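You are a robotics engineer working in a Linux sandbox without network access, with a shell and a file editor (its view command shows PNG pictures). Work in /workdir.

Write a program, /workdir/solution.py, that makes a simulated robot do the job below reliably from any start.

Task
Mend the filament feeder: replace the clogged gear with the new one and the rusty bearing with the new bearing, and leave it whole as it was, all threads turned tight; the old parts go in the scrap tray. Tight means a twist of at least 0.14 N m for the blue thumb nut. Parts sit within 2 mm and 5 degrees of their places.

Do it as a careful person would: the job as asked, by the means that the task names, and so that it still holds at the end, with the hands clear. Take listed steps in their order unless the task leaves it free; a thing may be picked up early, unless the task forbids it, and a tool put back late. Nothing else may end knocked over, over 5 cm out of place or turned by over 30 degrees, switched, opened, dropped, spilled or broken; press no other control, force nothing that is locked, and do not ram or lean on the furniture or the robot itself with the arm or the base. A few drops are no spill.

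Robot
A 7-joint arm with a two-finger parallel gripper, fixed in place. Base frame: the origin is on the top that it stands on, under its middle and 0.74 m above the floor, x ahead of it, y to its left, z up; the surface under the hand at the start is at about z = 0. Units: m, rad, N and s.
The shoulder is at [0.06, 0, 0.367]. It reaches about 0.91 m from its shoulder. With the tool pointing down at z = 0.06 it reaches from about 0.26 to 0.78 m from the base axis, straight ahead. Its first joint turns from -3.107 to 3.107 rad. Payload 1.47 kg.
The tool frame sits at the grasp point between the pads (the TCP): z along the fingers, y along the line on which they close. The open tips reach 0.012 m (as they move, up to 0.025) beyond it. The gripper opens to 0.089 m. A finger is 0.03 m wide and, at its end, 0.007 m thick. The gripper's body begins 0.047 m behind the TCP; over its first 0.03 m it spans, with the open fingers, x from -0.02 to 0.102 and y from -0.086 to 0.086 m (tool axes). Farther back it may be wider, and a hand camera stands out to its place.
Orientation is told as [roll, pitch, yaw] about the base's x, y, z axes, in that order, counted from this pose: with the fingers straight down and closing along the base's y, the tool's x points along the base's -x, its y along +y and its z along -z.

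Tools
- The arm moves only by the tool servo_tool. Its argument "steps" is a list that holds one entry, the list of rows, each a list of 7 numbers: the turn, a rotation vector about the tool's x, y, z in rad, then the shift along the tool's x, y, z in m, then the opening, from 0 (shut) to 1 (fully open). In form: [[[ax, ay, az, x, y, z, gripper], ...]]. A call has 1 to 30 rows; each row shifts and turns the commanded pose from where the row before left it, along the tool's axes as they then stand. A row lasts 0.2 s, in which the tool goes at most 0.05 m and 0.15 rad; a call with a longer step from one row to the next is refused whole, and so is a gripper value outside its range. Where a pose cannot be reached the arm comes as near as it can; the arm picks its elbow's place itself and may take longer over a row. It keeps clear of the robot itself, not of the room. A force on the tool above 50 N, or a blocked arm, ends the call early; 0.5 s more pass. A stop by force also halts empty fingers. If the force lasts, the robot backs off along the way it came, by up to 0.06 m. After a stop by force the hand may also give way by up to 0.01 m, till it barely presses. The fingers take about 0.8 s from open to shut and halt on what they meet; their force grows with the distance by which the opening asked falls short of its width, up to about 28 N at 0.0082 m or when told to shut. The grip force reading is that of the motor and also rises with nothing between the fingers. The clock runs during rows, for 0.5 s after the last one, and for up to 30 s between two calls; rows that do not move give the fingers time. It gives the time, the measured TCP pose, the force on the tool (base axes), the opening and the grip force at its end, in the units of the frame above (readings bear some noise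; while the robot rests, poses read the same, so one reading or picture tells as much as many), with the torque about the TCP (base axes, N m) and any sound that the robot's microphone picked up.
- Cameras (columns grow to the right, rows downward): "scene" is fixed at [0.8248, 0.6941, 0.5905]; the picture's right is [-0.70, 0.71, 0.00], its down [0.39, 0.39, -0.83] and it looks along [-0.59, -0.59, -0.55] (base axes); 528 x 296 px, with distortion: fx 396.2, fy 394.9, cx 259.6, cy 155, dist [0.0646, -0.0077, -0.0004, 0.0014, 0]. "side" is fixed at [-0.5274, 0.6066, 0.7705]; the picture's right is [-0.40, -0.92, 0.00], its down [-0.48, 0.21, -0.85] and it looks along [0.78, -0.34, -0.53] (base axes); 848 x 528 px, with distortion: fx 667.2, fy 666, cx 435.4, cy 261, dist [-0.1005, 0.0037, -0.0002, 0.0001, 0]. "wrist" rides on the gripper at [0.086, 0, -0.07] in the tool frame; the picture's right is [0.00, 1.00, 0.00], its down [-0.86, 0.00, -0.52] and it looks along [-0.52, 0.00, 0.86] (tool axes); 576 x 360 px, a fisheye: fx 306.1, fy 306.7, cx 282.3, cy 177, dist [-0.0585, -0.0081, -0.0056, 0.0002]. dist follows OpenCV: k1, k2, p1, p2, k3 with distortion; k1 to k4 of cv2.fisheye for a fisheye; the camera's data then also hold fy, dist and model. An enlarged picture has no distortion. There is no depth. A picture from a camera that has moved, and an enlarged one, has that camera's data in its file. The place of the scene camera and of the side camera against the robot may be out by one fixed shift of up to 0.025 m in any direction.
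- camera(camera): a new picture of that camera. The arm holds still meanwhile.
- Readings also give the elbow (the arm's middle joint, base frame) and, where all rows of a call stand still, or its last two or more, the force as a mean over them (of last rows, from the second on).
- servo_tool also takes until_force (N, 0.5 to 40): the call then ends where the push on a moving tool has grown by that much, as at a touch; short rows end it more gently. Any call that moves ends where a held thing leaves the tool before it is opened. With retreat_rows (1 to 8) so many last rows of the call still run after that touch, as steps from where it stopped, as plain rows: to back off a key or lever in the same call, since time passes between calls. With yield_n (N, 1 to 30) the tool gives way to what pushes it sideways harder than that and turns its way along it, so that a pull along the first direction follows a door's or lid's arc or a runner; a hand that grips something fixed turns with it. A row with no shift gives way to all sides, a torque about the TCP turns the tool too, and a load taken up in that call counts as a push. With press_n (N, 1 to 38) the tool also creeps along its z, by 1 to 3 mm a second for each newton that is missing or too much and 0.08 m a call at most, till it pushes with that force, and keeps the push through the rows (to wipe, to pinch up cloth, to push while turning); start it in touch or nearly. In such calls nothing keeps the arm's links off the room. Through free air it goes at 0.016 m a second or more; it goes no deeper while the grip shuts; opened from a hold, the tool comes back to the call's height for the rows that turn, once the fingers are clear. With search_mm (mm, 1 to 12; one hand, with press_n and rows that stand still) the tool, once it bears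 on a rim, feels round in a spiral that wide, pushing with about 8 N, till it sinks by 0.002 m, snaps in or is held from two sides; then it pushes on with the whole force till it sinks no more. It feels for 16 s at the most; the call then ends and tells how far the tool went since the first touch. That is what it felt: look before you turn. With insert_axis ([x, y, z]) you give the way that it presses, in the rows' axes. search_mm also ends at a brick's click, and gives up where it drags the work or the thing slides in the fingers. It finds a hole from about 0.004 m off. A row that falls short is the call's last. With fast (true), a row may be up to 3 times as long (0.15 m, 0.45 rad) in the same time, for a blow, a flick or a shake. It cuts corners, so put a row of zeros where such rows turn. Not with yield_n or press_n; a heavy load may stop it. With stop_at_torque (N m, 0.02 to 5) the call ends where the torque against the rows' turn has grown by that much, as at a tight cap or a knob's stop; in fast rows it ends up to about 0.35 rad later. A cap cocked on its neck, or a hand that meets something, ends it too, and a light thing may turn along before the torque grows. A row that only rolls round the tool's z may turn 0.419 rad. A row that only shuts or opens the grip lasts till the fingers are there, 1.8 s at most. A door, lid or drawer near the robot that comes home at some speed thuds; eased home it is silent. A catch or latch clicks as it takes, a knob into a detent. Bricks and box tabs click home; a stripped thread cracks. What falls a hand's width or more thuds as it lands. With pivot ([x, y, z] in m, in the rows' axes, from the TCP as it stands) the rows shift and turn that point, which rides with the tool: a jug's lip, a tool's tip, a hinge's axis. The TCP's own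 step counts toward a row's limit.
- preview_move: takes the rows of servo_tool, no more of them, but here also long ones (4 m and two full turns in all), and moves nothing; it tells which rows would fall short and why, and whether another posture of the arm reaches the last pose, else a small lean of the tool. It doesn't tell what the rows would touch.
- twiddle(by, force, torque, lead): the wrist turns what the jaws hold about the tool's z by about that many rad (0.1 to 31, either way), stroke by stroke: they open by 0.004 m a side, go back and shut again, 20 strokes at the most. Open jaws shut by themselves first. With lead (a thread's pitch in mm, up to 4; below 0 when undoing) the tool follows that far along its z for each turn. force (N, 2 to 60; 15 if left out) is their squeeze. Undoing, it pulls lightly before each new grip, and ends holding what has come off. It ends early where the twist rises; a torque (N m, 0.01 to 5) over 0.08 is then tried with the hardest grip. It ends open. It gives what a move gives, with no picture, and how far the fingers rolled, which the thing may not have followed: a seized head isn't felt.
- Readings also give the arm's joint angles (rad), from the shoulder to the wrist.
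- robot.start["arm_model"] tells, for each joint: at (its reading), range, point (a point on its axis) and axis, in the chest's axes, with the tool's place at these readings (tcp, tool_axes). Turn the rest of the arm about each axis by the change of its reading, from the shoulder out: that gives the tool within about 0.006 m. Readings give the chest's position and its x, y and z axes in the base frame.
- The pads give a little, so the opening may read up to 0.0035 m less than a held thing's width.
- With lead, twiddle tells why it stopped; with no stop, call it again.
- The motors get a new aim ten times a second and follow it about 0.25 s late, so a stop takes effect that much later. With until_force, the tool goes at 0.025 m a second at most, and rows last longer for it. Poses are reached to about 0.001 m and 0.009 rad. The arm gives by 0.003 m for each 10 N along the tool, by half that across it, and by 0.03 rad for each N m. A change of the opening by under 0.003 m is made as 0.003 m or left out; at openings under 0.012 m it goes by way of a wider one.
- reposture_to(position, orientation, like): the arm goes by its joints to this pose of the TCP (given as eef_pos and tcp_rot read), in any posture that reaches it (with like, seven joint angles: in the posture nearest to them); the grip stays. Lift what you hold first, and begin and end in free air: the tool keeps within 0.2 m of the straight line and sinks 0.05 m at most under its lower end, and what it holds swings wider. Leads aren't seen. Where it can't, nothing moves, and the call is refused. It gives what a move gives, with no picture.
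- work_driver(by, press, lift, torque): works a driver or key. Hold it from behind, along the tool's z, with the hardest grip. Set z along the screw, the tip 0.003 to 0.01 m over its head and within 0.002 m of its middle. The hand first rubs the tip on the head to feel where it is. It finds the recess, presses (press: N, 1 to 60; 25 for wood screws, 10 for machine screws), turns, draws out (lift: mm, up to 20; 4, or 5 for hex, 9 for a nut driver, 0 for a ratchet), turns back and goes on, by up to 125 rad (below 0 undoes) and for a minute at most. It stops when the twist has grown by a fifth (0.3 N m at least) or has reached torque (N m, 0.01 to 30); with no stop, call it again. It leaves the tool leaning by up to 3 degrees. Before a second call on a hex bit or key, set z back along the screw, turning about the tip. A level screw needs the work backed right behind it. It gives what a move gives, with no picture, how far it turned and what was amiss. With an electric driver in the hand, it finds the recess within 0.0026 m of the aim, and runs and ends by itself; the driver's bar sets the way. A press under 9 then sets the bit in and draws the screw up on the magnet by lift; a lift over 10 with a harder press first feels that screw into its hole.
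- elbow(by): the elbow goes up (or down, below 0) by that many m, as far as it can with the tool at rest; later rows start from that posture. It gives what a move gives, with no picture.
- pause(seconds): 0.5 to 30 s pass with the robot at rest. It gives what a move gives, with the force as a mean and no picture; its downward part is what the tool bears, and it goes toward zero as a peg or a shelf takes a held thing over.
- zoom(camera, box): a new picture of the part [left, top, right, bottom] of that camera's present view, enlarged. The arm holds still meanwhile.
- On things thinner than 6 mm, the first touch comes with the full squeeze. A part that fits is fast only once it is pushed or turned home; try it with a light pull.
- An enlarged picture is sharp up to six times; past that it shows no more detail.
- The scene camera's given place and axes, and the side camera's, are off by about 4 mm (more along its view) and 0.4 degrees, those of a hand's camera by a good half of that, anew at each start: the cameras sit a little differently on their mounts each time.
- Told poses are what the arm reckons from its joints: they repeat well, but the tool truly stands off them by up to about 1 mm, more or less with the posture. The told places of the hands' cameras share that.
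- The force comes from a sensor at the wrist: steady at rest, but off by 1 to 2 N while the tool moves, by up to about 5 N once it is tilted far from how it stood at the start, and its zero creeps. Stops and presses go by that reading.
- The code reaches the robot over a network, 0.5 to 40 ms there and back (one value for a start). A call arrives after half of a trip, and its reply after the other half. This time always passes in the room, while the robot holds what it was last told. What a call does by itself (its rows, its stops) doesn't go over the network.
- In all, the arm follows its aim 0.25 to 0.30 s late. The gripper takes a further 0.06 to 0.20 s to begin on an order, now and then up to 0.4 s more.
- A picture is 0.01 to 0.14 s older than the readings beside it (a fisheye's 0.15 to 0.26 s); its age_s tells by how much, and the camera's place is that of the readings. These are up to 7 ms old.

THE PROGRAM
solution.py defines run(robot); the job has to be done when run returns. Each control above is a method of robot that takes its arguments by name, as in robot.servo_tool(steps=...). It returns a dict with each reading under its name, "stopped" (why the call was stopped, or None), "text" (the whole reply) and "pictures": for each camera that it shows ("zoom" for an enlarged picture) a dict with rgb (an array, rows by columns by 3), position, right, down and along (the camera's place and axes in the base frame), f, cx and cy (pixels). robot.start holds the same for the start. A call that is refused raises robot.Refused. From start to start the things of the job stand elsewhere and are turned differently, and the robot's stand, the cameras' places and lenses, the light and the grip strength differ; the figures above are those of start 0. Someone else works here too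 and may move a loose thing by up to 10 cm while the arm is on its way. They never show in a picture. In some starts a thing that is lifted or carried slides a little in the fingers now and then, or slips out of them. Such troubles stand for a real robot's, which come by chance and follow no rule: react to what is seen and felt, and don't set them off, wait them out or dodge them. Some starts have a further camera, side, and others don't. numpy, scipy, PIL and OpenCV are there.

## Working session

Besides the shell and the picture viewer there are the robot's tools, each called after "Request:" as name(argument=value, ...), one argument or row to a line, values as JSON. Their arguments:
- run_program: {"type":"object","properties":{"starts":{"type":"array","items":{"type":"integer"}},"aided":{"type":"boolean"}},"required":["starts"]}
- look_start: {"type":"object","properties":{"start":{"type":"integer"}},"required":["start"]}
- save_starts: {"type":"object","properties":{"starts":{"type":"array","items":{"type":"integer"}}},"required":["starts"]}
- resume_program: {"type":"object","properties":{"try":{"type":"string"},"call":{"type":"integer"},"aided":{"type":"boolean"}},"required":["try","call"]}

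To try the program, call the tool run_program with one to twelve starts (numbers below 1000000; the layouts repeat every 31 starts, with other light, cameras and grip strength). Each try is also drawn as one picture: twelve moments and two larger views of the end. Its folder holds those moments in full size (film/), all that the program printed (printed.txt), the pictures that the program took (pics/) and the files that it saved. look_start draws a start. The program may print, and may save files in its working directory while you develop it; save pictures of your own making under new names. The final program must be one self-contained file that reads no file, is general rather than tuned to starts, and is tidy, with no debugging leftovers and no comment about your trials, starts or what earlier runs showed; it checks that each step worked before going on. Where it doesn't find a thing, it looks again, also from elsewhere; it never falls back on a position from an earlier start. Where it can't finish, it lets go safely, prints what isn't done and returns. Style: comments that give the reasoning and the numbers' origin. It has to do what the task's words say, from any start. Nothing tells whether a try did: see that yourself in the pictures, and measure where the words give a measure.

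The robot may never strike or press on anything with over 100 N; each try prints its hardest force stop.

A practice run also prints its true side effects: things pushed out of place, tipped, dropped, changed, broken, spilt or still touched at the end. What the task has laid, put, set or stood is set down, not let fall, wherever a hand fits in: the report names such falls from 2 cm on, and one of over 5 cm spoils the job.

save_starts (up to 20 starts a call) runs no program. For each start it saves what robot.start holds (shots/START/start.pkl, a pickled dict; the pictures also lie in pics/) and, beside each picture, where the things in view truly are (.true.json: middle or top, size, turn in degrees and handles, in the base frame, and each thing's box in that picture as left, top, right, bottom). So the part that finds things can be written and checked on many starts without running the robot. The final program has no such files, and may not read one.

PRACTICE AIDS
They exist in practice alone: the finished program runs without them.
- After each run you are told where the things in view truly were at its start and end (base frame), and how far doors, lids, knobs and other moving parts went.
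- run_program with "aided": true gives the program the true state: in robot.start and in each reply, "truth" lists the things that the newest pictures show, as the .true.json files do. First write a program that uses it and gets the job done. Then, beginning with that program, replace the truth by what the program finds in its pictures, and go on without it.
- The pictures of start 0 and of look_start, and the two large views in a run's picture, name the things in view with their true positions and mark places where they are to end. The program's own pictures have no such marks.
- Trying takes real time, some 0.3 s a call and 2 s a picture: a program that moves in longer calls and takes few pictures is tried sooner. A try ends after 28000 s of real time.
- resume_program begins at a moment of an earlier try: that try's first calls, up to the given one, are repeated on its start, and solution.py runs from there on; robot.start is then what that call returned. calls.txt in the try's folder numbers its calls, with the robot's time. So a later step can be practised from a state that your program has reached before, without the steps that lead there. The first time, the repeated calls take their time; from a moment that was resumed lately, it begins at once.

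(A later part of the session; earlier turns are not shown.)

```bash
cd /workdir; sed -n 1,420p solution.py
```

```text
"""Mend the filament feeder: new gear and bearing in, the old ones into the scrap tray.

The feeder comes apart from the top (knob, thumb nuts, cover, bearing, gear) and goes together in
the reverse order. Things are found by their colour and measured by fitting their known shape to
their outlines in the hand camera's pictures. Each step is checked by sight or by touch and is
done again if it failed.

Units are m, rad, N and s. Sizes of the feeder and its parts are measures of the things
themselves; where they stand is always taken from the pictures.
"""
import contextlib
import itertools
from dataclasses import dataclass, replace
from functools import partial
from typing import NamedTuple

import cv2
import numpy as np
from scipy import ndimage
from scipy.optimize import least_squares
from scipy.spatial.transform import Rotation

MM = 0.001
UP = np.array([0.0, 0.0, 1.0])


class Retry(Exception):
    """A step went wrong in a way that a fresh attempt can mend."""


class GiveUp(Exception):
    """The job cannot be finished."""


# ---------------------------------------------------------------------------------------------
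# Geometry
# ---------------------------------------------------------------------------------------------

def turn(x=0.0, y=0.0, z=0.0):
    """The matrix of a rotation vector."""
    return Rotation.from_rotvec([x, y, z]).as_matrix()


def rotvec(matrix):
    return Rotation.from_matrix(matrix).as_rotvec()


def wrap(angle, period=2 * np.pi):
    return (angle + period / 2) % period - period / 2


def length(vector):
    return np.linalg.norm(vector, axis=-1)


class Pose:
    """A place p and axes R (as columns), in the base frame unless said otherwise."""

    def __init__(self, p, R=None):
        self.p = np.array(p, float)
        self.R = np.eye(3) if R is None else R

    def at(self, local):
        return self.p + np.asarray(local) @ self.R.T

    def local(self, points):
        return (points - self.p) @ self.R

    def moved(self, x=0.0, y=0.0, z=0.0):
        """Shifted along its own axes."""
        return Pose(self.at([x, y, z]), self.R)

    def turned(self, x=0.0, y=0.0, z=0.0):
        """Turned about its own axes."""
        return Pose(self.p, self.R @ turn(x, y, z))

    def at_height(self, z):
        return Pose([*self.p[:2], z], self.R)

    def __matmul__(self, inner):
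        return Pose(self.at(inner.p), self.R @ inner.R)

    def inverse(self):
        return Pose(-self.p @ self.R, self.R.T)

    @property
    def yaw(self):
        return np.arctan2(self.R[1, 0], self.R[0, 0])

    @property
    def tilt(self):
        """The angle between its z and the vertical line."""
        return np.arccos(min(1.0, abs(self.R[2, 2])))


BASE = Pose([0, 0, 0])


class Solid:
    """A body made of boxes, each given as (x from, x to, y from, y to, z from, z to) in mm."""

    def __init__(self, boxes):
        boxes = np.array(boxes, float) * MM
        self.low, self.high = boxes[:, 0::2], boxes[:, 1::2]

    def clearance(self, pose, points, most=10 * MM):
        """How near the nearest point comes, up to a limit; below zero where one is inside."""
        local = pose.local(points)
        close = ((local > self.low.min(0) - most) & (local < self.high.max(0) + most)).all(1)
        local = local[close, None]
        return np.maximum(self.low - local, local - self.high).max(2).min(initial=most)

    def hides(self, pose, eye, points, margin=0.0):
        """For each point, whether the line of sight from the eye passes through or by a box."""
        start = pose.local(eye)
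        ray = (pose.local(points) - start)[:, None] + 1e-12
        first, second = (self.low - margin - start) / ray, (self.high + margin - start) / ray
        enter, leave = np.minimum(first, second).max(2), np.maximum(first, second).min(2)
        return ((enter < leave) & (leave > 0) & (enter < 1)).any(1)

    def tops(self, spacing):
        """Points all over the upper faces: what a hand that comes from above can meet."""
        points = []
        for low, high in zip(self.low, self.high):
            x, y = (np.linspace(low[i], high[i], 2 + int((high[i] - low[i]) / spacing))
                    for i in range(2))
            points += itertools.product(x, y, high[2:])
        return np.array(points)


def rim(size, corner, z):
    """Points round a level rectangle with rounded corners."""
    half = np.array(size[:2]) / 2 - corner
    points = []
    for quarter, signs in enumerate([(1, 1), (-1, 1), (-1, -1), (1, -1)]):
        angles = (quarter + np.linspace(0, 1, 13)) * np.pi / 2
        points += list(half * signs + corner * np.c_[np.cos(angles), np.sin(angles)])
    filled = np.vstack([np.linspace(a, b, 1 + int(length(b - a) / (4 * MM)), endpoint=False)
                        for a, b in zip(points, np.roll(points, -1, 0))])
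    return np.c_[filled, np.full(len(filled), z)]


def circle(radius, z=0.0):
    return rim([2 * radius] * 2, radius, z)


# ---------------------------------------------------------------------------------------------
# The things of the job
# ---------------------------------------------------------------------------------------------

@dataclass(frozen=True)
class Colour:
    """Ranges of hue (degrees) and saturation, which shadow and exposure hardly change."""
    hue: tuple
    saturation: tuple
    dark: tuple = None          # range of brightness, against that of most of the picture
    polished: bool = False      # such metal may also mirror the lamp
    common: bool = False        # the feeder or the fingers have it too
    gap: float = 0.0            # a band that wide, of teeth or of mirrored table, may cross it


# The limits lie about half way to the nearest other colour. Red things have hue 3, rust and the
# feeder's stand 19, brass 41, the cover 46. The table (214) and the nuts (219) differ by their
# saturation, 0.3 against 0.67; grey things take up to 0.27 from the colour of the light.
RED = Colour((-30, 12), (0.28, 1.0))
PALE_RED = Colour((-45, 12), (0.12, 1.0))   # the tray's floor, where the lamp may glare
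RUST = Colour((11, 32), (0.25, 0.68), common=True)
YELLOW = Colour((26, 90), (0.25, 1.0))
BRASS = Colour((26, 90), (0.25, 1.0), polished=True, gap=4 * MM)
DEEP_BLUE = Colour((205, 245), (0.48, 1.0))
BLUE = Colour((195, 240), (0.25, 1.0))      # a nut from afar, paled by blur
TABLE = Colour((195, 235), (0.13, 0.54))
BENCH = Colour((90, 235), (0.13, 1.0))      # the table, or the green block for spares
GREY = Colour((-180, 180), (0.0, 0.35), dark=(0.22, 0.75), common=True)     # deep shade has 0.13
BLACK = Colour((-180, 180), (0.0, 0.4), dark=(0.0, 0.75), common=True, gap=6 * MM)
WARM = Colour((-60, 120), (0.0, 1.0))       # more red than blue


class Kind:
    """Shape (mm) and colour of a sort of thing; its frame is at its middle, z along its bore.

    Where only a ring on its faces has the colour, `ring` is that ring's outer diameter.
    """

    def __init__(self, name, colour, size, corner=None, ring=None, either_way_up=True):
        self.name, self.colour, self.either_way_up = name, colour, either_way_up
        self.size = np.array(size) * MM
        self.length, self.width, self.height = self.size
        self.round = corner is None
        corner = self.width / 2 if self.round else corner * MM
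        self.body = np.vstack([rim(self.size, corner, side * self.height / 2) for side in (1, -1)])
        self.ring = ring and circle(ring * MM / 2, self.height / 2)
        self.solid = Solid([np.outer(size, [-0.5, 0.5]).ravel()])
        self.span = ring * MM if ring else 2 * length(self.body).max()
        self.tolerance = 0.35 * MM + 0.01 * self.span       # a true outline's misfit stays under it
        self.looks = [self]                                 # the ways in which it can be told

    def coloured_points(self, pose, eye):
        """Points whose hull is the coloured patch seen from the eye."""
        if self.ring is None:
            return pose.at(self.body)
        return pose.at(self.ring * [1, 1, np.sign(pose.local(eye)[2])])


KNOB = Kind("hand knob", RED, (28, 28, 14), either_way_up=False)
NUT = Kind("thumb nut", DEEP_BLUE, (22, 22, 13), either_way_up=False)
NUT_BUSH = Kind("its brass bush", WARM, (22, 22, 13), ring=8.0)     # sharp even in shade
COVER = Kind("cover", YELLOW, (110, 36, 9), corner=4)
NEW_BEARING = Kind("new bearing", RED, (22, 22, 11), ring=17.4)     # only its seal has a colour
NEW_GEAR = Kind("new gear", BRASS, (14, 14, 15))
OLD_BEARING = Kind("rusty bearing", RUST, (22, 22, 11))
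OLD_GEAR = Kind("clogged gear", BLACK, (14, 14, 15))
# Rust blends into the tray's red, and the black gear into its own shadow.
OLD_BEARING.looks.append(Kind("its seal", GREY, (22, 22, 11), ring=17.4))
OLD_GEAR.looks.append(Kind("its lit part", replace(GREY, gap=BLACK.gap), (14, 14, 15)))
OLD_GEAR.tolerance *= 1.8       # up to 3 mm of its unlit side may be missing
TRAY = Kind("scrap tray", RED, (130, 100, 28), corner=10)
TRAY.solid = Solid([(-65, 65, -50, 50, -14, -11),                                 # floor, walls
                    (-65, 65, -50, -47, -14, 14), (-65, 65, 47, 50, -14, 14),
                    (-65, -62, -50, 50, -14, 14), (62, 65, -50, 50, -14, 14)])
TRAY_FLOOR = 4 * MM

# The feeder's frame lies on the table under the shaft, with x along the cover.
STUD_X, PIN_X = 45 * MM, 20 * MM
POST_TOP, PIN_TOP, PLATE_TOP = 88 * MM, 65 * MM, 49 * MM
FOOT_HEIGHT = {KNOB: 78 * MM, NUT: 76 * MM, COVER: 67 * MM, OLD_BEARING: 51 * MM,
               NEW_BEARING: 51 * MM, OLD_GEAR: PLATE_TOP, NEW_GEAR: PLATE_TOP}
FEEDER = Solid([(-50, 50, -35, 35, 0, 5), (-72, 72, -12, 12, 0, 6),             # stand, tabs
                (-26, 26, -26, 26, 0, 20), (-21, 21, -21, 21, 0, 44),           # pocket, motor
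                (-55, 55, -20, 20, 44, 49), (-3, 3, -3, 3, 49, 88),             # plate, shaft
                (-50, -40, -5, 5, 49, 88), (40, 50, -5, 5, 49, 88),             # studs
                (16, 24, -4, 4, 49, 65)])                                       # bearing pin
LEVELS = (COVER.height, PLATE_TOP, FOOT_HEIGHT[NUT])        # where else a fallen part may lie
ROBOT_PLATE = Solid([(-145, 145, -125, 205, 70, 100)])      # the arm's mount, in the base frame


@dataclass(eq=False)
class Thing:
    kind: Kind
    seat_x: float = 0.0     # where along the feeder it belongs
    fitted: bool = False    # whether it is thought to be on its post
    pose: Pose = None       # where it was last seen or put


# ---------------------------------------------------------------------------------------------
# Pictures
# ---------------------------------------------------------------------------------------------

class Camera:
    """A camera with x to the picture's right, y down and z along its view."""

    def __init__(self, picture):
        self.told = Pose(picture["position"],
                         np.c_[picture["right"], picture["down"], picture["along"]])
        self.pose = self.told
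        self.focal = np.array([picture["f"], picture.get("fy", picture["f"])])
        self.centre = np.array([picture["cx"], picture["cy"]])
        self.size = np.array(picture["rgb"].shape[1::-1])
        # The fixed cameras only tell roughly where to go, so their slight distortion is ignored.
        self.fisheye = picture["dist"] if picture.get("model") == "fisheye" else None

    def correct(self, mount):
        """Allow for how the camera truly sits: a shift and a rotation vector in its own axes."""
        self.pose = self.told.moved(*mount[:3]).turned(*mount[3:])

    def project(self, points):
        local = self.pose.local(np.atleast_2d(points))
        if self.fisheye is None:
            scale = 1 / np.maximum(local[:, 2], MM)
        else:
            radius = length(local[:, :2]) + 1e-9
            angle = np.minimum(np.arctan2(radius, local[:, 2]), 1.3)    # the model folds back later
            scale = angle * np.polyval([*self.fisheye[::-1], 1], angle ** 2) / radius
        return local[:, :2] * scale[:, None] * self.focal + self.centre

    def on_level(self, pixels, z):
        """Where the rays through pixels of a picture without distortion come to the height z."""
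        flat = (np.atleast_2d(pixels) - self.centre) / self.focal
        rays = np.c_[flat, np.ones(len(flat))] @ self.pose.R.T
        return self.pose.p + rays * (z - self.pose.p[2]) / np.minimum(rays[:, 2:], -0.01)

    def inside(self, pixels):
        return ((pixels >= 0) & (pixels <= self.size - 1)).all(-1)

    def box_round(self, point, radius):
        """The square of the picture round a ball, no smaller than a sixfold zoom makes useful."""
        half = radius / length(point - self.pose.p) * self.focal[0]
        half = int(np.clip(half, self.size[0] / 12, self.size[1] / 2))
        middle = np.clip(self.project(point)[0], half, self.size - half).astype(int)
        return np.r_[middle - half, middle + half].tolist()


class View(Camera):
    """A picture, with the solids (each with its pose) that may stand in the way of the view."""

    def __init__(self, picture, screens=()):
        super().__init__(picture)
        self.screens = screens
        smooth = cv2.GaussianBlur(picture["rgb"].astype(np.float32) / 255, (0, 0), 1.0)
        self.hue, self.saturation, self.value = cv2.split(cv2.cvtColor(smooth, cv2.COLOR_RGB2HSV))
        self.blueness = smooth[..., 2] / np.maximum(smooth[..., 0], 0.01)

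    def mask(self, colour):
        (first, last), (least, most) = colour.hue, colour.saturation
        # Near black, grain alone makes up colours: ask for 3 % of full scale between channels.
        coloured = (self.saturation * self.value > 0.03) | (least == 0)
        mask = (((self.hue - first) % 360 <= last - first) & coloured
                & (self.saturation >= least) & (self.saturation <= most))
        if colour.polished:
            glare = (self.value > np.median(self.value)) & (self.saturation < least)
            mask |= glare & ~self.mask(TABLE)
        if colour.dark:
            # In any light the table, shaded or not, has 1.4 times the blue to red of a grey thing.
            table = np.median(np.r_[self.blueness[self.mask(TABLE)], 1.4])
            mask &= self.blueness < table / 1.17
            darkest, brightest = np.array(colour.dark) * np.median(self.value)
            mask &= (darkest <= self.value) & (self.value < brightest)
            mask = ndimage.binary_opening(mask, np.ones((3, 3)))    # orange blurs into blue as grey
        return mask

    def sample(self, image, points):
        """The image's values where the points are seen, zero outside it."""
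        pixels = self.project(points)
        column, row = np.clip(pixels.round().astype(int), 0, self.size - 1).T
        return image[row, column] * self.inside(pixels)

    def sees(self, points, margin=0.0):
        seen = self.inside(self.project(points))
        for solid, pose in self.screens:
            seen &= ~solid.hides(pose, self.pose.p, points, margin)
        return seen

    def share(self, colour, points):
        """The share of the points that show a colour, of those that are in view."""
        shown = self.sample(self.mask(colour), points)[self.sees(points)]
        return shown.mean() if len(shown) else 0.0

    def open_to(self, z):
        """The pixels whose rays get down to that height unhindered, worked out for every third."""
        grid = np.indices(self.size // 3).T * 3 + 1
        seen = self.sees(self.on_level(grid.reshape(-1, 2), z), margin=1 * MM)
        return cv2.resize(seen.reshape(grid.shape[:2]).astype(np.uint8), self.size.tolist())

    def outlines(self, kind, near, within):
        """The patches round a point with the colour and about the size of a kind, nearest first."""
        mask = self.mask(kind.colour).astype(np.uint8)
        if kind.colour.common:
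            mask &= self.open_to(near[2])
        gap = kind.colour.gap * self.focal[0] / length(near - self.pose.p)
        bridge = cv2.getStructuringElement(cv2.MORPH_ELLIPSE, (max(3, int(gap) | 1),) * 2)
        mask = cv2.morphologyEx(mask, cv2.MORPH_CLOSE, bridge)
        heights = np.maximum(near[2], np.r_[0, LEVELS] + kind.height / 2)
        found = []
        for contour in cv2.findContours(mask, cv2.RETR_LIST, cv2.CHAIN_APPROX_SIMPLE)[0]:
            if cv2.contourArea(contour, oriented=True) > -20:       # a hole or a speck
                continue
            centre, radius = cv2.minEnclosingCircle(contour)
            places = np.vstack([self.on_level(centre, z) for z in heights])
            place = places[np.argmax([*self.sees(places[:-1]), True])]      # the lowest one in view
            span = 2 * radius * self.pose.local(place)[2] / self.focal[0]
            if 0.55 < span / kind.span < 1.9 and length((place - near)[:2]) < within:
                found.append(Outline(self, contour[:, 0], place))
        return sorted(found, key=lambda outline: length((outline.place - near)[:2]))


class Outline:
    """A patch's convex hull, kept as how far it reaches in each of a fan of directions.

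    Glare, bores and shadows inside a thing leave its hull as it is.
    """
    ANGLES = np.linspace(0, 2 * np.pi, 48, endpoint=False)
    FAN = np.array([np.cos(ANGLES), np.sin(ANGLES)])

    def __init__(self, view, pixels, place):
        self.view, self.place = view, place
        reaches = pixels @ self.FAN
        self.reach = reaches.max(0) + 0.25      # the edge lies beyond the last pixel's middle
        # Where the patch ends at the picture's border or at a screen, the thing may go on.
        beyond = pixels[reaches.argmax(0)] + 4 * np.sign(self.FAN.T)
        self.cut = ~view.sees(view.on_level(beyond, place[2]), margin=1 * MM)

    def misfit(self, kind, pose):
        """By how much (mm) such a thing at that pose would stand out, in each direction."""
        view = self.view
        pixels = view.project(kind.coloured_points(pose, view.pose.p))
        gap = ((pixels @ self.FAN).max(0) - self.reach) * ~self.cut
        return gap * view.pose.local(self.place)[2] / view.focal[0] / MM


def nearest_outlines(kind, place, views):
    """For each way in which a kind can be told, the outline next to a place in each view."""
    return {look: [outline for view in views for outline in view.outlines(look, place, 35 * MM)[:1]]
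            for look in kind.looks}


def fit(kind, outlines, start, freedom):
    """The pose near `start` that explains the outlines best, and the mean misfit that is left.

    freedom: the likely size of the shift (mm) along and the turn (degrees) about each of the
    start's axes; zero holds one fixed. The loss grows only linearly, so that a piece of outline
    spoilt by a reflection or a neighbour pulls little.
    """
    scale = np.array(freedom) * np.repeat([MM, np.pi / 180], 3)
    free = np.flatnonzero(scale)

    def pose_of(values):
        change = np.zeros(6)
        change[free] = values * scale[free]
        return start.moved(*change[:3]).turned(*change[3:])

    def misfits(values):
        pose = pose_of(values)
        return np.concatenate([outline.misfit(kind, pose) for outline in outlines])

    def residuals(values):
        under_table = max(0.0, -pose_of(values).at(kind.body)[:, 2].min() / MM - 0.5)
        return np.r_[misfits(values), 0.2 * values, 10 * under_table]

    result = least_squares(residuals, np.zeros(len(free)), loss="soft_l1", f_scale=0.2,
                           ftol=1e-3, max_nfev=40)
```

```bash
cd /workdir; sed -n 420,900p solution.py
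```

```text
                           ftol=1e-3, max_nfev=40)
    telling = sum((~outline.cut).sum() for outline in outlines)
    return pose_of(result.x), np.abs(misfits(result.x)).sum() / max(telling, 1) * MM


def locate(kind, outlines):
    """The pose of a loose thing, standing, leaning or lying, and the mean misfit that is left."""
    def best(starts, freedom):
        return min((fit(kind, outlines, start, freedom) for start in starts), key=lambda r: r[1])

    spin = 0 if kind.round else 90
    middle = np.mean([outline.place for outline in outlines], 0)
    headings = [Pose([*middle[:2], kind.height / 2], turn(z=i * np.pi / 4)) for i in range(4)]
    standing, misfit = best(headings[:1] if kind.round else headings, (50, 50, 0, 0, 0, spin))
    if misfit < 0.1 * MM or kind is TRAY:
        return standing, misfit
    tipped = [start.at_height(middle[2]).turned(x=tilt)
              for start in headings for tilt in (-0.5, 0.5, np.pi / 2)]
    free, free_misfit = best([standing] + tipped, (30, 30, 30, 60, 60, spin))
    # More freedom always fits a little better; it counts only where it fits much better.
    off_table = free.tilt > 0.1 or abs(free.p[2] - standing.p[2]) > 2.5 * MM
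    return (free, free_misfit) if off_table and free_misfit < 0.6 * misfit else (standing, misfit)


def top_up(thing, pose, views):
    """The pose with its z through the thing's top, which an outline cannot tell.

    The knob and the nuts have a plain top, even to 5 % in brightness, and underneath a lead-in
    whose shading is 15 % or more. With no steep view of a face, a thing lies as it was put.
    """
    kind = thing.kind
    pose = pose if pose.R[2, 2] > 0 else pose.turned(x=np.pi)
    if kind.either_way_up:
        return pose
    radii = np.arange(0.5, 8, 0.25) * MM
    face = pose.at(np.vstack([circle(radius, kind.height / 2) for radius in radii]))
    shadings = []
    for view in views:
        eye = pose.local(view.pose.p)
        off_bush = ndimage.distance_transform_edt(~ndimage.binary_fill_holes(view.mask(YELLOW)))
        plastic = view.sample(off_bush * length(eye) / view.focal[0] > 0.6 * MM, face)
        values = view.sample(view.value, face)[plastic & view.sees(face)]
        if eye[2] > 0.6 * length(eye) and len(values) > 0.3 * len(face):
            shadings.append(np.percentile(np.abs(values / np.median(values) - 1), 97))
    upright = min(shadings) < 0.1 if shadings else pose.R[:, 2] @ thing.pose.R[:, 2] > 0
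    return pose if upright else pose.turned(x=np.pi)


FEEDER_SCORE = 0.2      # the feeder scores about 0.5, its picture on the leaflet about 0.1


def find_feeder(view):
    """How well the best place in a picture matches the closed feeder (0 to 1), and its pose.

    The red knob has the yellow cover and then a blue nut on either side. The leaflet shows that
    pattern too, but only the real one has the table round it.
    """
    def patch(xs, ys, z):
        return np.array(list(itertools.product(xs, ys, [z]))) * MM

    red, yellow, blue = view.mask(RED), view.mask(YELLOW), view.mask(BLUE)
    cues = [(red, patch([-10, 0, 10], [-10, 0, 10], 85)),
            (view.mask(TABLE), patch([-70, -35, 0, 35, 70], [-60, 60], 0))]
    for side in ([1, 1, 1], [-1, 1, 1]):
        cues += [(yellow, side * patch([19, 24, 29], [-13, 0, 13], 74)),
                 (blue, side * patch([39, 51], [-6, 0, 6], 83))]

    # Any red pixel may be the knob's middle; one for each 3 mm is enough.
    places = view.on_level(np.argwhere(red)[:, ::-1], 85 * MM) * [1, 1, 0]
    places = np.unique((places / (3 * MM)).round(), axis=0) * 3 * MM
    best = 0.0, None
    for yaw in np.arange(0, np.pi, 0.06) if len(places) else ():
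        score = np.ones(len(places))
        for mask, points in cues:
            spots = places[:, None] + points @ turn(z=yaw).T
            score *= view.sample(mask, spots.reshape(-1, 3)).reshape(len(places), -1).mean(1)
        if score.max() > best[0]:
            best = score.max(), Pose(places[score.argmax()], turn(z=yaw))
    return best


def calibrate(views, feeder):
    """The feeder's pose and the error of the hand camera's mount, and the median misfit left.

    The views show the closed feeder with the hand rolled to different angles. A fault of the
    mount turns with the hand while the feeder stays, which tells the two apart.
    """
    def nut(pose, x):
        return pose.moved(x=x, z=FOOT_HEIGHT[NUT] + NUT.height / 2)

    sightings = [(x, outline) for view in views for x in (-STUD_X, STUD_X)
                 for outline in view.outlines(NUT_BUSH, feeder.at([x, 0, POST_TOP]), 15 * MM)[:1]]
    if len(sightings) < 1.5 * len(views):
        raise Retry("the feeder's nuts are not in view")

    # Likely sizes of the errors: the mount's as the camera is specified, the feeder's generous.
    scale = np.array([2.5 * MM] * 3 + [0.004] * 3 + [20 * MM, 20 * MM, 0.3])

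    def state(values):
        mount, (x, y, yaw) = np.split(values * scale, [6])
        return feeder.moved(x, y).turned(z=yaw), mount

    def misfits(values):
        pose, mount = state(values)
        for view in views:
            view.correct(mount)
        return np.concatenate([outline.misfit(NUT_BUSH, nut(pose, x)) for x, outline in sightings])

    result = least_squares(lambda values: np.r_[misfits(values), 0.5 * values], np.zeros(9),
                           loss="soft_l1", f_scale=0.2)
    return *state(result.x), np.median(np.abs(misfits(result.x))) * MM


# ---------------------------------------------------------------------------------------------
# The arm
# ---------------------------------------------------------------------------------------------

# Link sizes as the robot's arm model gives them; both long links have a kink at the elbow.
SHOULDER = np.array([0.06, 0.0, 0.367])
UPPER_ARM, UPPER_KINK = np.hypot(0.293, 0.0525), np.arctan2(0.0525, 0.293)
FOREARM, FORE_KINK = np.hypot(0.3425, 0.0775), np.arctan2(0.0775, 0.3425)
WRIST_BACK, WRIST_ASIDE = 0.247, 0.076

FINGERS_DOWN = np.diag([1.0, -1.0, -1.0])       # tool axes with the hand camera towards +x
ZERO_ORIENTATION = np.diag([-1.0, 1.0, -1.0])   # tool axes where roll, pitch and yaw read zero
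FULL_OPENING = 89 * MM
PAD_HALF_WIDTH, PAD_THICKNESS = 15 * MM, 7 * MM
HAND_BOXES = [(-22, 22, -48, 48, -75, -41), (0, 102, -15, 15, -110, -60),            # body, camera
              (-50, 50, -50, 50, -170, -75), (-125, 125, -125, 125, -300, -170)]    # wrist, joints
GIVE = 0.3 * MM             # of the arm along the fingers, for each N
PITCH_RANGE = (-0.6, 0.95)  # camera side down, then up: beyond it camera or wrist meet the table
TRAVEL_HEIGHT = 0.145       # the fingertips then pass 28 mm over the knob
UPRIGHT_REACH = 0.66        # from the shoulder's axis, fingers straight down at that height
LEAST_REACH = 0.27          # any nearer, the elbow leans far out behind the shoulder
ROW_TURN = 0.14             # a row may turn by 0.15


def tip_reach(opening):
    """How far the fingertips stand beyond the TCP; they move on an arc."""
    return np.interp(opening / MM, [0, 14, 22, 36, 45, 60, 89],
                     [24.2, 25.0, 25.1, 24.4, 23.5, 20.9, 12.1]) * MM


def finger_boxes(least, most):
    """The room that the fingers take up, in the tool frame, at openings from least to most."""
    tips, inner, outer = tip_reach(least) / MM, least / 2 / MM, most / 2 / MM
    boxes = []
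    # Pad, finger and links: half width, thickness, and from where to where above the tips.
    for half, thick, low, high in [(15, 7, 0, 40), (9, 13, 7, 40), (10, 20, 40, 47),
                                   (10, 33, 47, 56), (10, 50, 56, 100)]:
        boxes += [(-half, half, inner, outer + thick, tips - high, tips - low),
                  (-half, half, -outer - thick, -inner, tips - high, tips - low)]
    return boxes


def bearing_of(point):
    """Azimuth and distance of a point round the shoulder's axis."""
    x, y, _ = np.transpose(point - SHOULDER)
    return np.arctan2(y, x), np.hypot(x, y)


def from_polar(azimuth, radius, z, pitch=0.0, bank=0.0, roll=0.0):
    """A tool pose as the arm sees it: pitch points the fingers outward, and at zero roll the
    camera is on the outer side and the last joint in the middle of its range."""
    heading = turn(z=azimuth)
    lean = Rotation.from_euler("YXZ", [-pitch, -bank, -roll]).as_matrix()
    return Pose([*(SHOULDER + radius * heading[:, 0])[:2], z], heading @ lean @ FINGERS_DOWN)


def to_polar(pose):
    azimuth, radius = bearing_of(pose.p)
    lean = Rotation.from_matrix(turn(z=-azimuth) @ pose.R @ FINGERS_DOWN).as_euler("YXZ")
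    return np.array([azimuth, radius, pose.p[2], *-lean])


def arc(start, end, step):
    """The rows' poses from one polar pose to another, at most a step apart."""
    def poses(count):
        return [from_polar(*point) for point in np.linspace(start, end, count + 1)]

    rows_to_a_tenth = max(max(length(b.p - a.p) / step, length(rotvec(a.R.T @ b.R)) / ROW_TURN)
                          for a, b in itertools.pairwise(poses(10)))
    return poses(int(10 * rows_to_a_tenth) + 1)[1:]


def arm_triangle(pose):
    """With the elbow up: the wrist's place from the shoulder, how far the elbow is ahead of the
    vertical (an angle), and the angle between the two long links."""
    inward = pose.R[:, :2] @ (pose.R[:, :2].T @ ((SHOULDER - pose.p) * [1, 1, 0]))
    wrist = pose.at([0, 0, -WRIST_BACK]) + WRIST_ASIDE * inward / length(inward) - SHOULDER
    span = length(wrist)
    at_shoulder, at_elbow = np.arccos(np.clip(
        [(UPPER_ARM ** 2 + span ** 2 - FOREARM ** 2) / (2 * UPPER_ARM * span),
         (UPPER_ARM ** 2 + FOREARM ** 2 - span ** 2) / (2 * UPPER_ARM * FOREARM)], -1, 1))
    return wrist, np.arctan2(length(wrist[:2]), wrist[2]) - at_shoulder, at_elbow


def strain(pose):
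    """A cost for how ill a pose suits the arm; infinite where it is out of reach.

    Roll, pitch and bank alone cost less than a further grip would (1), so they only break ties.
    An elbow that swings out towards the leaflet or the wall costs more.
    """
    wrist, ahead, _ = arm_triangle(pose)
    pitch, bank, roll = to_polar(pose)[3:]
    stretched = length(wrist) > UPPER_ARM + FOREARM - 10 * MM
    folded = length(wrist[:2]) < 0.14       # the elbow's range ends at 0.134
    behind = -UPPER_ARM * np.sin(ahead)     # a wall may stand close behind the shoulder
    if stretched or folded or behind > 0.125 or abs(roll) > 2.3:
        return np.inf
    swing = abs(bank) * max(0, pitch - 0.4)     # of the elbow, with the wrist nearly straight
    return (0.03 * roll ** 2 + 0.3 * pitch ** 2 + 0.6 * bank ** 2 + 4 * swing
            + 10 * max(0, behind - 0.04))


class Grip(Pose):
    """How a thing sits in the hand: its pose in the tool frame, centred between the pads."""

    def __init__(self, kind, pose):
        super().__init__(pose.p * [1, 0, 1], pose.R)
        self.kind = kind
        self.by_faces = abs(self.R[1, 2]) > 0.7
        self.width = kind.height if self.by_faces else kind.width
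        self.lean = np.arctan2(self.R[0, 2], -self.R[2, 2])     # of its top, towards the camera

    def contact(self):
        """How much of the thing's side the pads cover."""
        if self.by_faces:
            line = np.array([0, 0, self.kind.width])
        else:
            line = self.R[:, 2] * self.kind.height
        x, _, z = (self.p + np.outer(np.linspace(-0.5, 0.5, 30), line)).T
        beside = abs(x) < PAD_HALF_WIDTH + (self.kind.length - self.kind.width) / 2
        return np.mean(beside & (z < tip_reach(self.width))) * length(line)

    def fit_to_mount(self):
        """Whether a part can go on its post as it is held: straight, in the pads' middle, and
        with its foot no higher than the fingertips."""
        x, _, foot = self.at([0, 0, -self.kind.height / 2])
        return (self.R[2, 2] < -np.cos(0.1) and abs(x) < 3.5 * MM and self.contact() > 4 * MM
                and foot > tip_reach(self.width) - 1.5 * MM)

    def way_down(self):
        """The hand's pitch that sets the thing down, and a cost for what is left to do.

        A thing let go within 25 degrees of upright settles flat. One that is too far over is set
        on its rim, as is one held by its faces, and the next grip stands it up; that costs more
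        than any lean that settles. Scrap may lie anyhow.
        """
        if self.by_faces or self.kind in (OLD_GEAR, OLD_BEARING):
            return 0.0, 2.2
        lean = wrap(self.lean, np.pi if self.kind.either_way_up else 2 * np.pi)
        pitch = np.clip(lean, *PITCH_RANGE)
        if abs(lean - pitch) < 0.45:
            return pitch, 3 * abs(lean - pitch) + 0.3 * pitch ** 2
        lean -= np.sign(lean) * np.pi / 2
        pitch = np.clip(lean, *PITCH_RANGE)
        return pitch, 2.5 + 4 * abs(lean - pitch)


class Arm:
    """Moves the tool and keeps the commanded pose, from which the robot's rows count."""

    def __init__(self, robot):
        self.robot = robot
        self.reading = robot.start
        self.pose = self.measured
        self.opening = FULL_OPENING     # as asked for; zero while it holds something
        self.sounds = []
        self.held = None                # the thing in the fingers ...
        self.grip = None                # ... and how it sits there

    @property
    def measured(self):
        orientation = Rotation.from_euler("xyz", self.reading["tcp_rot"]).as_matrix()
        return Pose(self.reading["eef_pos"], orientation @ ZERO_ORIENTATION)

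    def spans(self, width):
        """Whether the fingers stand as they do on a thing that wide; the pads give by 3.5 mm."""
        return -3.5 * MM < self.reading["opening"] - width < 1.5 * MM

    def row_to(self, goal):
        """The next row. The robot reads four decimals; the rest goes into the row after."""
        row = np.r_[rotvec(self.pose.R.T @ goal.R), self.pose.local(goal.p)].round(4)
        self.pose = self.pose.moved(*row[3:]).turned(*row[:3])
        return [*row.tolist(), float(self.opening / FULL_OPENING)]

    def follow(self, path, **options):
        """Go through the poses, one to a row. Tells whether a touch or twist ended it early."""
        for first in range(0, len(path), 30):
            start = self.pose.p
            rows = [self.row_to(pose) for pose in path[first:first + 30]]
            self.reading = self.robot.servo_tool(steps=[rows], **options)
            self.sounds.append(self.reading.get("heard"))
            stopped, short = self.reading["stopped"], "out of reach" in self.reading["text"]
            if stopped and "as was asked" in stopped:       # it halts on the rows' line
                way = (self.pose.p - start) / max(length(self.pose.p - start), 1e-9)
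                self.pose = Pose(start + way * (way @ (self.measured.p - start)), self.pose.R)
            elif stopped or short:
                self.pose = self.measured
            if self.held and not self.spans(self.grip.width):
                lost, self.held = self.held, None
                lost.pose = (self.pose @ self.grip).at_height(lost.kind.height / 2)
                lost.fitted = False
                raise Retry(f"the {lost.kind.name} left the fingers")
            if short:
                raise Retry("the arm falls short")
            if stopped and ("limit" in stopped or "blocked" in stopped):
                raise Retry("the hand has met something")
            if stopped:
                return True
        return False

    def move(self, goal, step=0.02, **options):
        """Go straight to the goal by steps of at most that length, each of 0.2 s."""
        start = self.pose
        shift, twist = goal.p - start.p, rotvec(start.R.T @ goal.R)
        count = int(max(length(shift) / step, length(twist) / ROW_TURN)) + 1
        return self.follow([Pose(start.p + shift * share, start.R @ turn(*twist * share))
                            for share in np.arange(1, count + 1) / count], **options)

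    def feel(self, distance, force, step=1 * MM):
        """Go along the fingers till they meet that force. Tells whether they did.

        A stop acts a row late, and the arm is stiff by 3 N for each mm: hence the short rows.
        """
        return self.move(self.pose.moved(z=distance), step, until_force=force)

    def feel_round(self):
        """From a touch, rub round with 8 N in a spiral up to 4 mm wide, till the held thing sinks
        or is held from the side. The turns lie 1 mm apart, which the chamfers bridge."""
        touch, middle = self.measured.p[2], self.pose.moved(z=8 * GIVE)
        for turns in np.sqrt(np.arange(64)) / 2:
            self.follow([middle.moved(*turn(z=2 * np.pi * turns)[:, 0] * turns * MM)])
            place = self.measured.p
            if place[2] < touch - 1.3 * MM or length((place - self.pose.p)[:2]) > 3 * MM:
                break
        self.follow([Pose(self.measured.p, middle.R)])

    def lower(self, goal, step=4 * MM):
        """Go to a pose that should be free, ready to stop, and take up the joints' play there."""
        if self.move(goal, step, until_force=5):
            raise Retry("something is in the way of the hand")
        self.rest()
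        for _ in range(4):
            error = goal.p - self.measured.p
            if length(error) > 6 * MM:
                raise Retry("the arm is off its course")
            if length(error) > 0.5 * MM:    # a full correction would overshoot
                self.follow([Pose(self.pose.p + 0.6 * error, goal.R)] * 2)

    def rest(self):
        """Stand for 0.7 s: the arm catches up, and the next picture is not an older one."""
        self.follow([self.pose])

    def rise(self):
        """Draw back along the fingers, then go straight up to the height of travel."""
        if self.pose.p[2] > TRAVEL_HEIGHT - 2 * MM:
            return
        if self.pose.tilt > 0.05:
            self.move(self.pose.moved(z=-30 * MM), 6 * MM)
        self.move(self.pose.at_height(TRAVEL_HEIGHT), 10 * MM if self.held else 20 * MM)
        # Where the robot has shifted its aim by itself in a contact, that shows in free air.
        if length(self.measured.p - self.pose.p) > 2 * MM:
            self.rest()
            self.pose = Pose(self.measured.p, self.pose.R)

    def travel(self, goal):
        """Go over everything to a pose at the height of travel or above, in an arc round the
        shoulder, so that the arm neither folds up nor rolls the wrist towards its limit."""
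        self.rise()
        if abs(self.reading["joint angles"][2]) > 0.6:      # the elbow has crept off to one side
            azimuth, radius = bearing_of(self.pose.p)
            radius = np.clip(radius, LEAST_REACH, UPRIGHT_REACH)
            with contextlib.suppress(self.robot.Refused):   # the next travel tries again
                self.unfold(azimuth, radius, max(self.pose.p[2], TRAVEL_HEIGHT + 15 * MM))
        start, end = to_polar(self.pose), to_polar(goal.at_height(max(goal.p[2], TRAVEL_HEIGHT)))
        # A steep pitch near the arm takes the wrist through straight, where any turn to the side
        # swings the elbow far out: pitch on the spot.
        upright = [point * [1, 1, 1, 0, 1, 1] for point in (start, end)
                   if point[3] > 0.5 and point[1] < UPRIGHT_REACH]
        step = 0.015 if self.held else 0.03     # what slips at speed rolls far
        legs = itertools.pairwise([start, *upright, end])
        poses = [pose for leg in legs for pose in arc(*leg, step)]
        self.follow(poses + poses[-1:] * 2)

    def unfold(self, azimuth, radius, z):
        """Take up the elbow-up posture, fingers down and camera outward, from any other."""
        goal = from_polar(azimuth, radius, z)
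        self.move(self.pose.at_height(max(self.pose.p[2], z)))
        _, ahead, at_elbow = arm_triangle(goal)
        shoulder, elbow = ahead - UPPER_KINK, np.pi - at_elbow + UPPER_KINK + FORE_KINK
        joints = np.array([azimuth, shoulder, 0, elbow, 0, np.pi - shoulder - elbow, 0])
        self.reading = self.robot.reposture_to(
            position=goal.p.tolist(), orientation=[0, 0, float(wrap(azimuth + np.pi))],
            like=joints.tolist())
        self.pose = self.measured if self.reading["stopped"] else goal
        self.rest()

    def roll(self, angle, advance=0.0, step=0.41, **options):
        """Turn about the fingers' line and advance along it, as on a thread."""
        count = int(abs(angle) / step) + 1
        return self.follow([self.pose.moved(z=advance * share).turned(z=angle * share)
                            for share in np.arange(1, count + 1) / count], **options)

    def wiggle(self, advance):
        """Twist the held thing to and fro while it advances: the friction of a tight fit then
        acts mostly round the post, and little of it is left for the pads to pull or push against.

        At more than 0.2 rad a pad that holds the bearing would meet the gear.
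        """
        bore = self.pose.moved(x=self.grip.p[0])
        angles = [0.2, 0.2, -0.2, -0.2] * 7 + [0, 0]
        self.follow([bore.turned(z=angle).moved(x=-self.grip.p[0], z=advance * (row + 1) / 30)
                     for row, angle in enumerate(angles)])

    def open(self, opening):
        self.held = None
        opening = min(opening, FULL_OPENING)
        if opening != self.opening:
            self.opening = opening
            self.rest()

    def shut_on(self, width):
        """Shut with the whole force. Tells whether a thing of that width is in the fingers."""
        self.opening = 0.0
        self.rest()
        if not self.spans(width):       # the gripper is late now and then
            self.follow([self.pose] * 3)
        return self.spans(width)

    def hold(self, thing, pose):
        """Note that the fingers have shut on a thing at that pose."""
        self.held, self.grip = thing, Grip(thing.kind, self.measured.inverse() @ pose)

    @property
    def push(self):
        return self.reading["wrist_force"][2]

    @property
    def twist(self):
        return self.reading["moment"][2]


# ---------------------------------------------------------------------------------------------
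# Where there is room, and how to grip
# ---------------------------------------------------------------------------------------------

class Option(NamedTuple):
    """A pose for the hand, with the fingers' opening on the thing and clear of it.

    Costs weigh risk against bother: 1 is as bad as having to put a thing down and take it anew.
    """
    cost: float
    pose: Pose
    width: float
    opening: float

    def dearer(self, cost):
        return self._replace(cost=self.cost + cost)


class Scene:
    """What is known of the bench: the feeder, the job's things, and where the table is bare."""
    CELL, CELLS = 5 * MM, 200

    def __init__(self, feeder, things):
        self.feeder, self.things = feeder, things
        self.corner = feeder.p[:2] - self.CELL * self.CELLS / 2
        indices = np.indices((self.CELLS, self.CELLS)).reshape(2, -1).T
        self.cells = np.c_[self.corner + indices * self.CELL, np.zeros(len(indices))]
        self.bare = np.zeros(len(indices), bool)
        for thing in things:
            if thing.fitted:
                thing.pose = self.seat(thing)

    def seat(self, part):
        return self.feeder.moved(x=part.seat_x, z=FOOT_HEIGHT[part.kind] + part.kind.height / 2)

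    def indices(self, points):
        steps = ((points[..., :2] - self.corner) / self.CELL).round()
```

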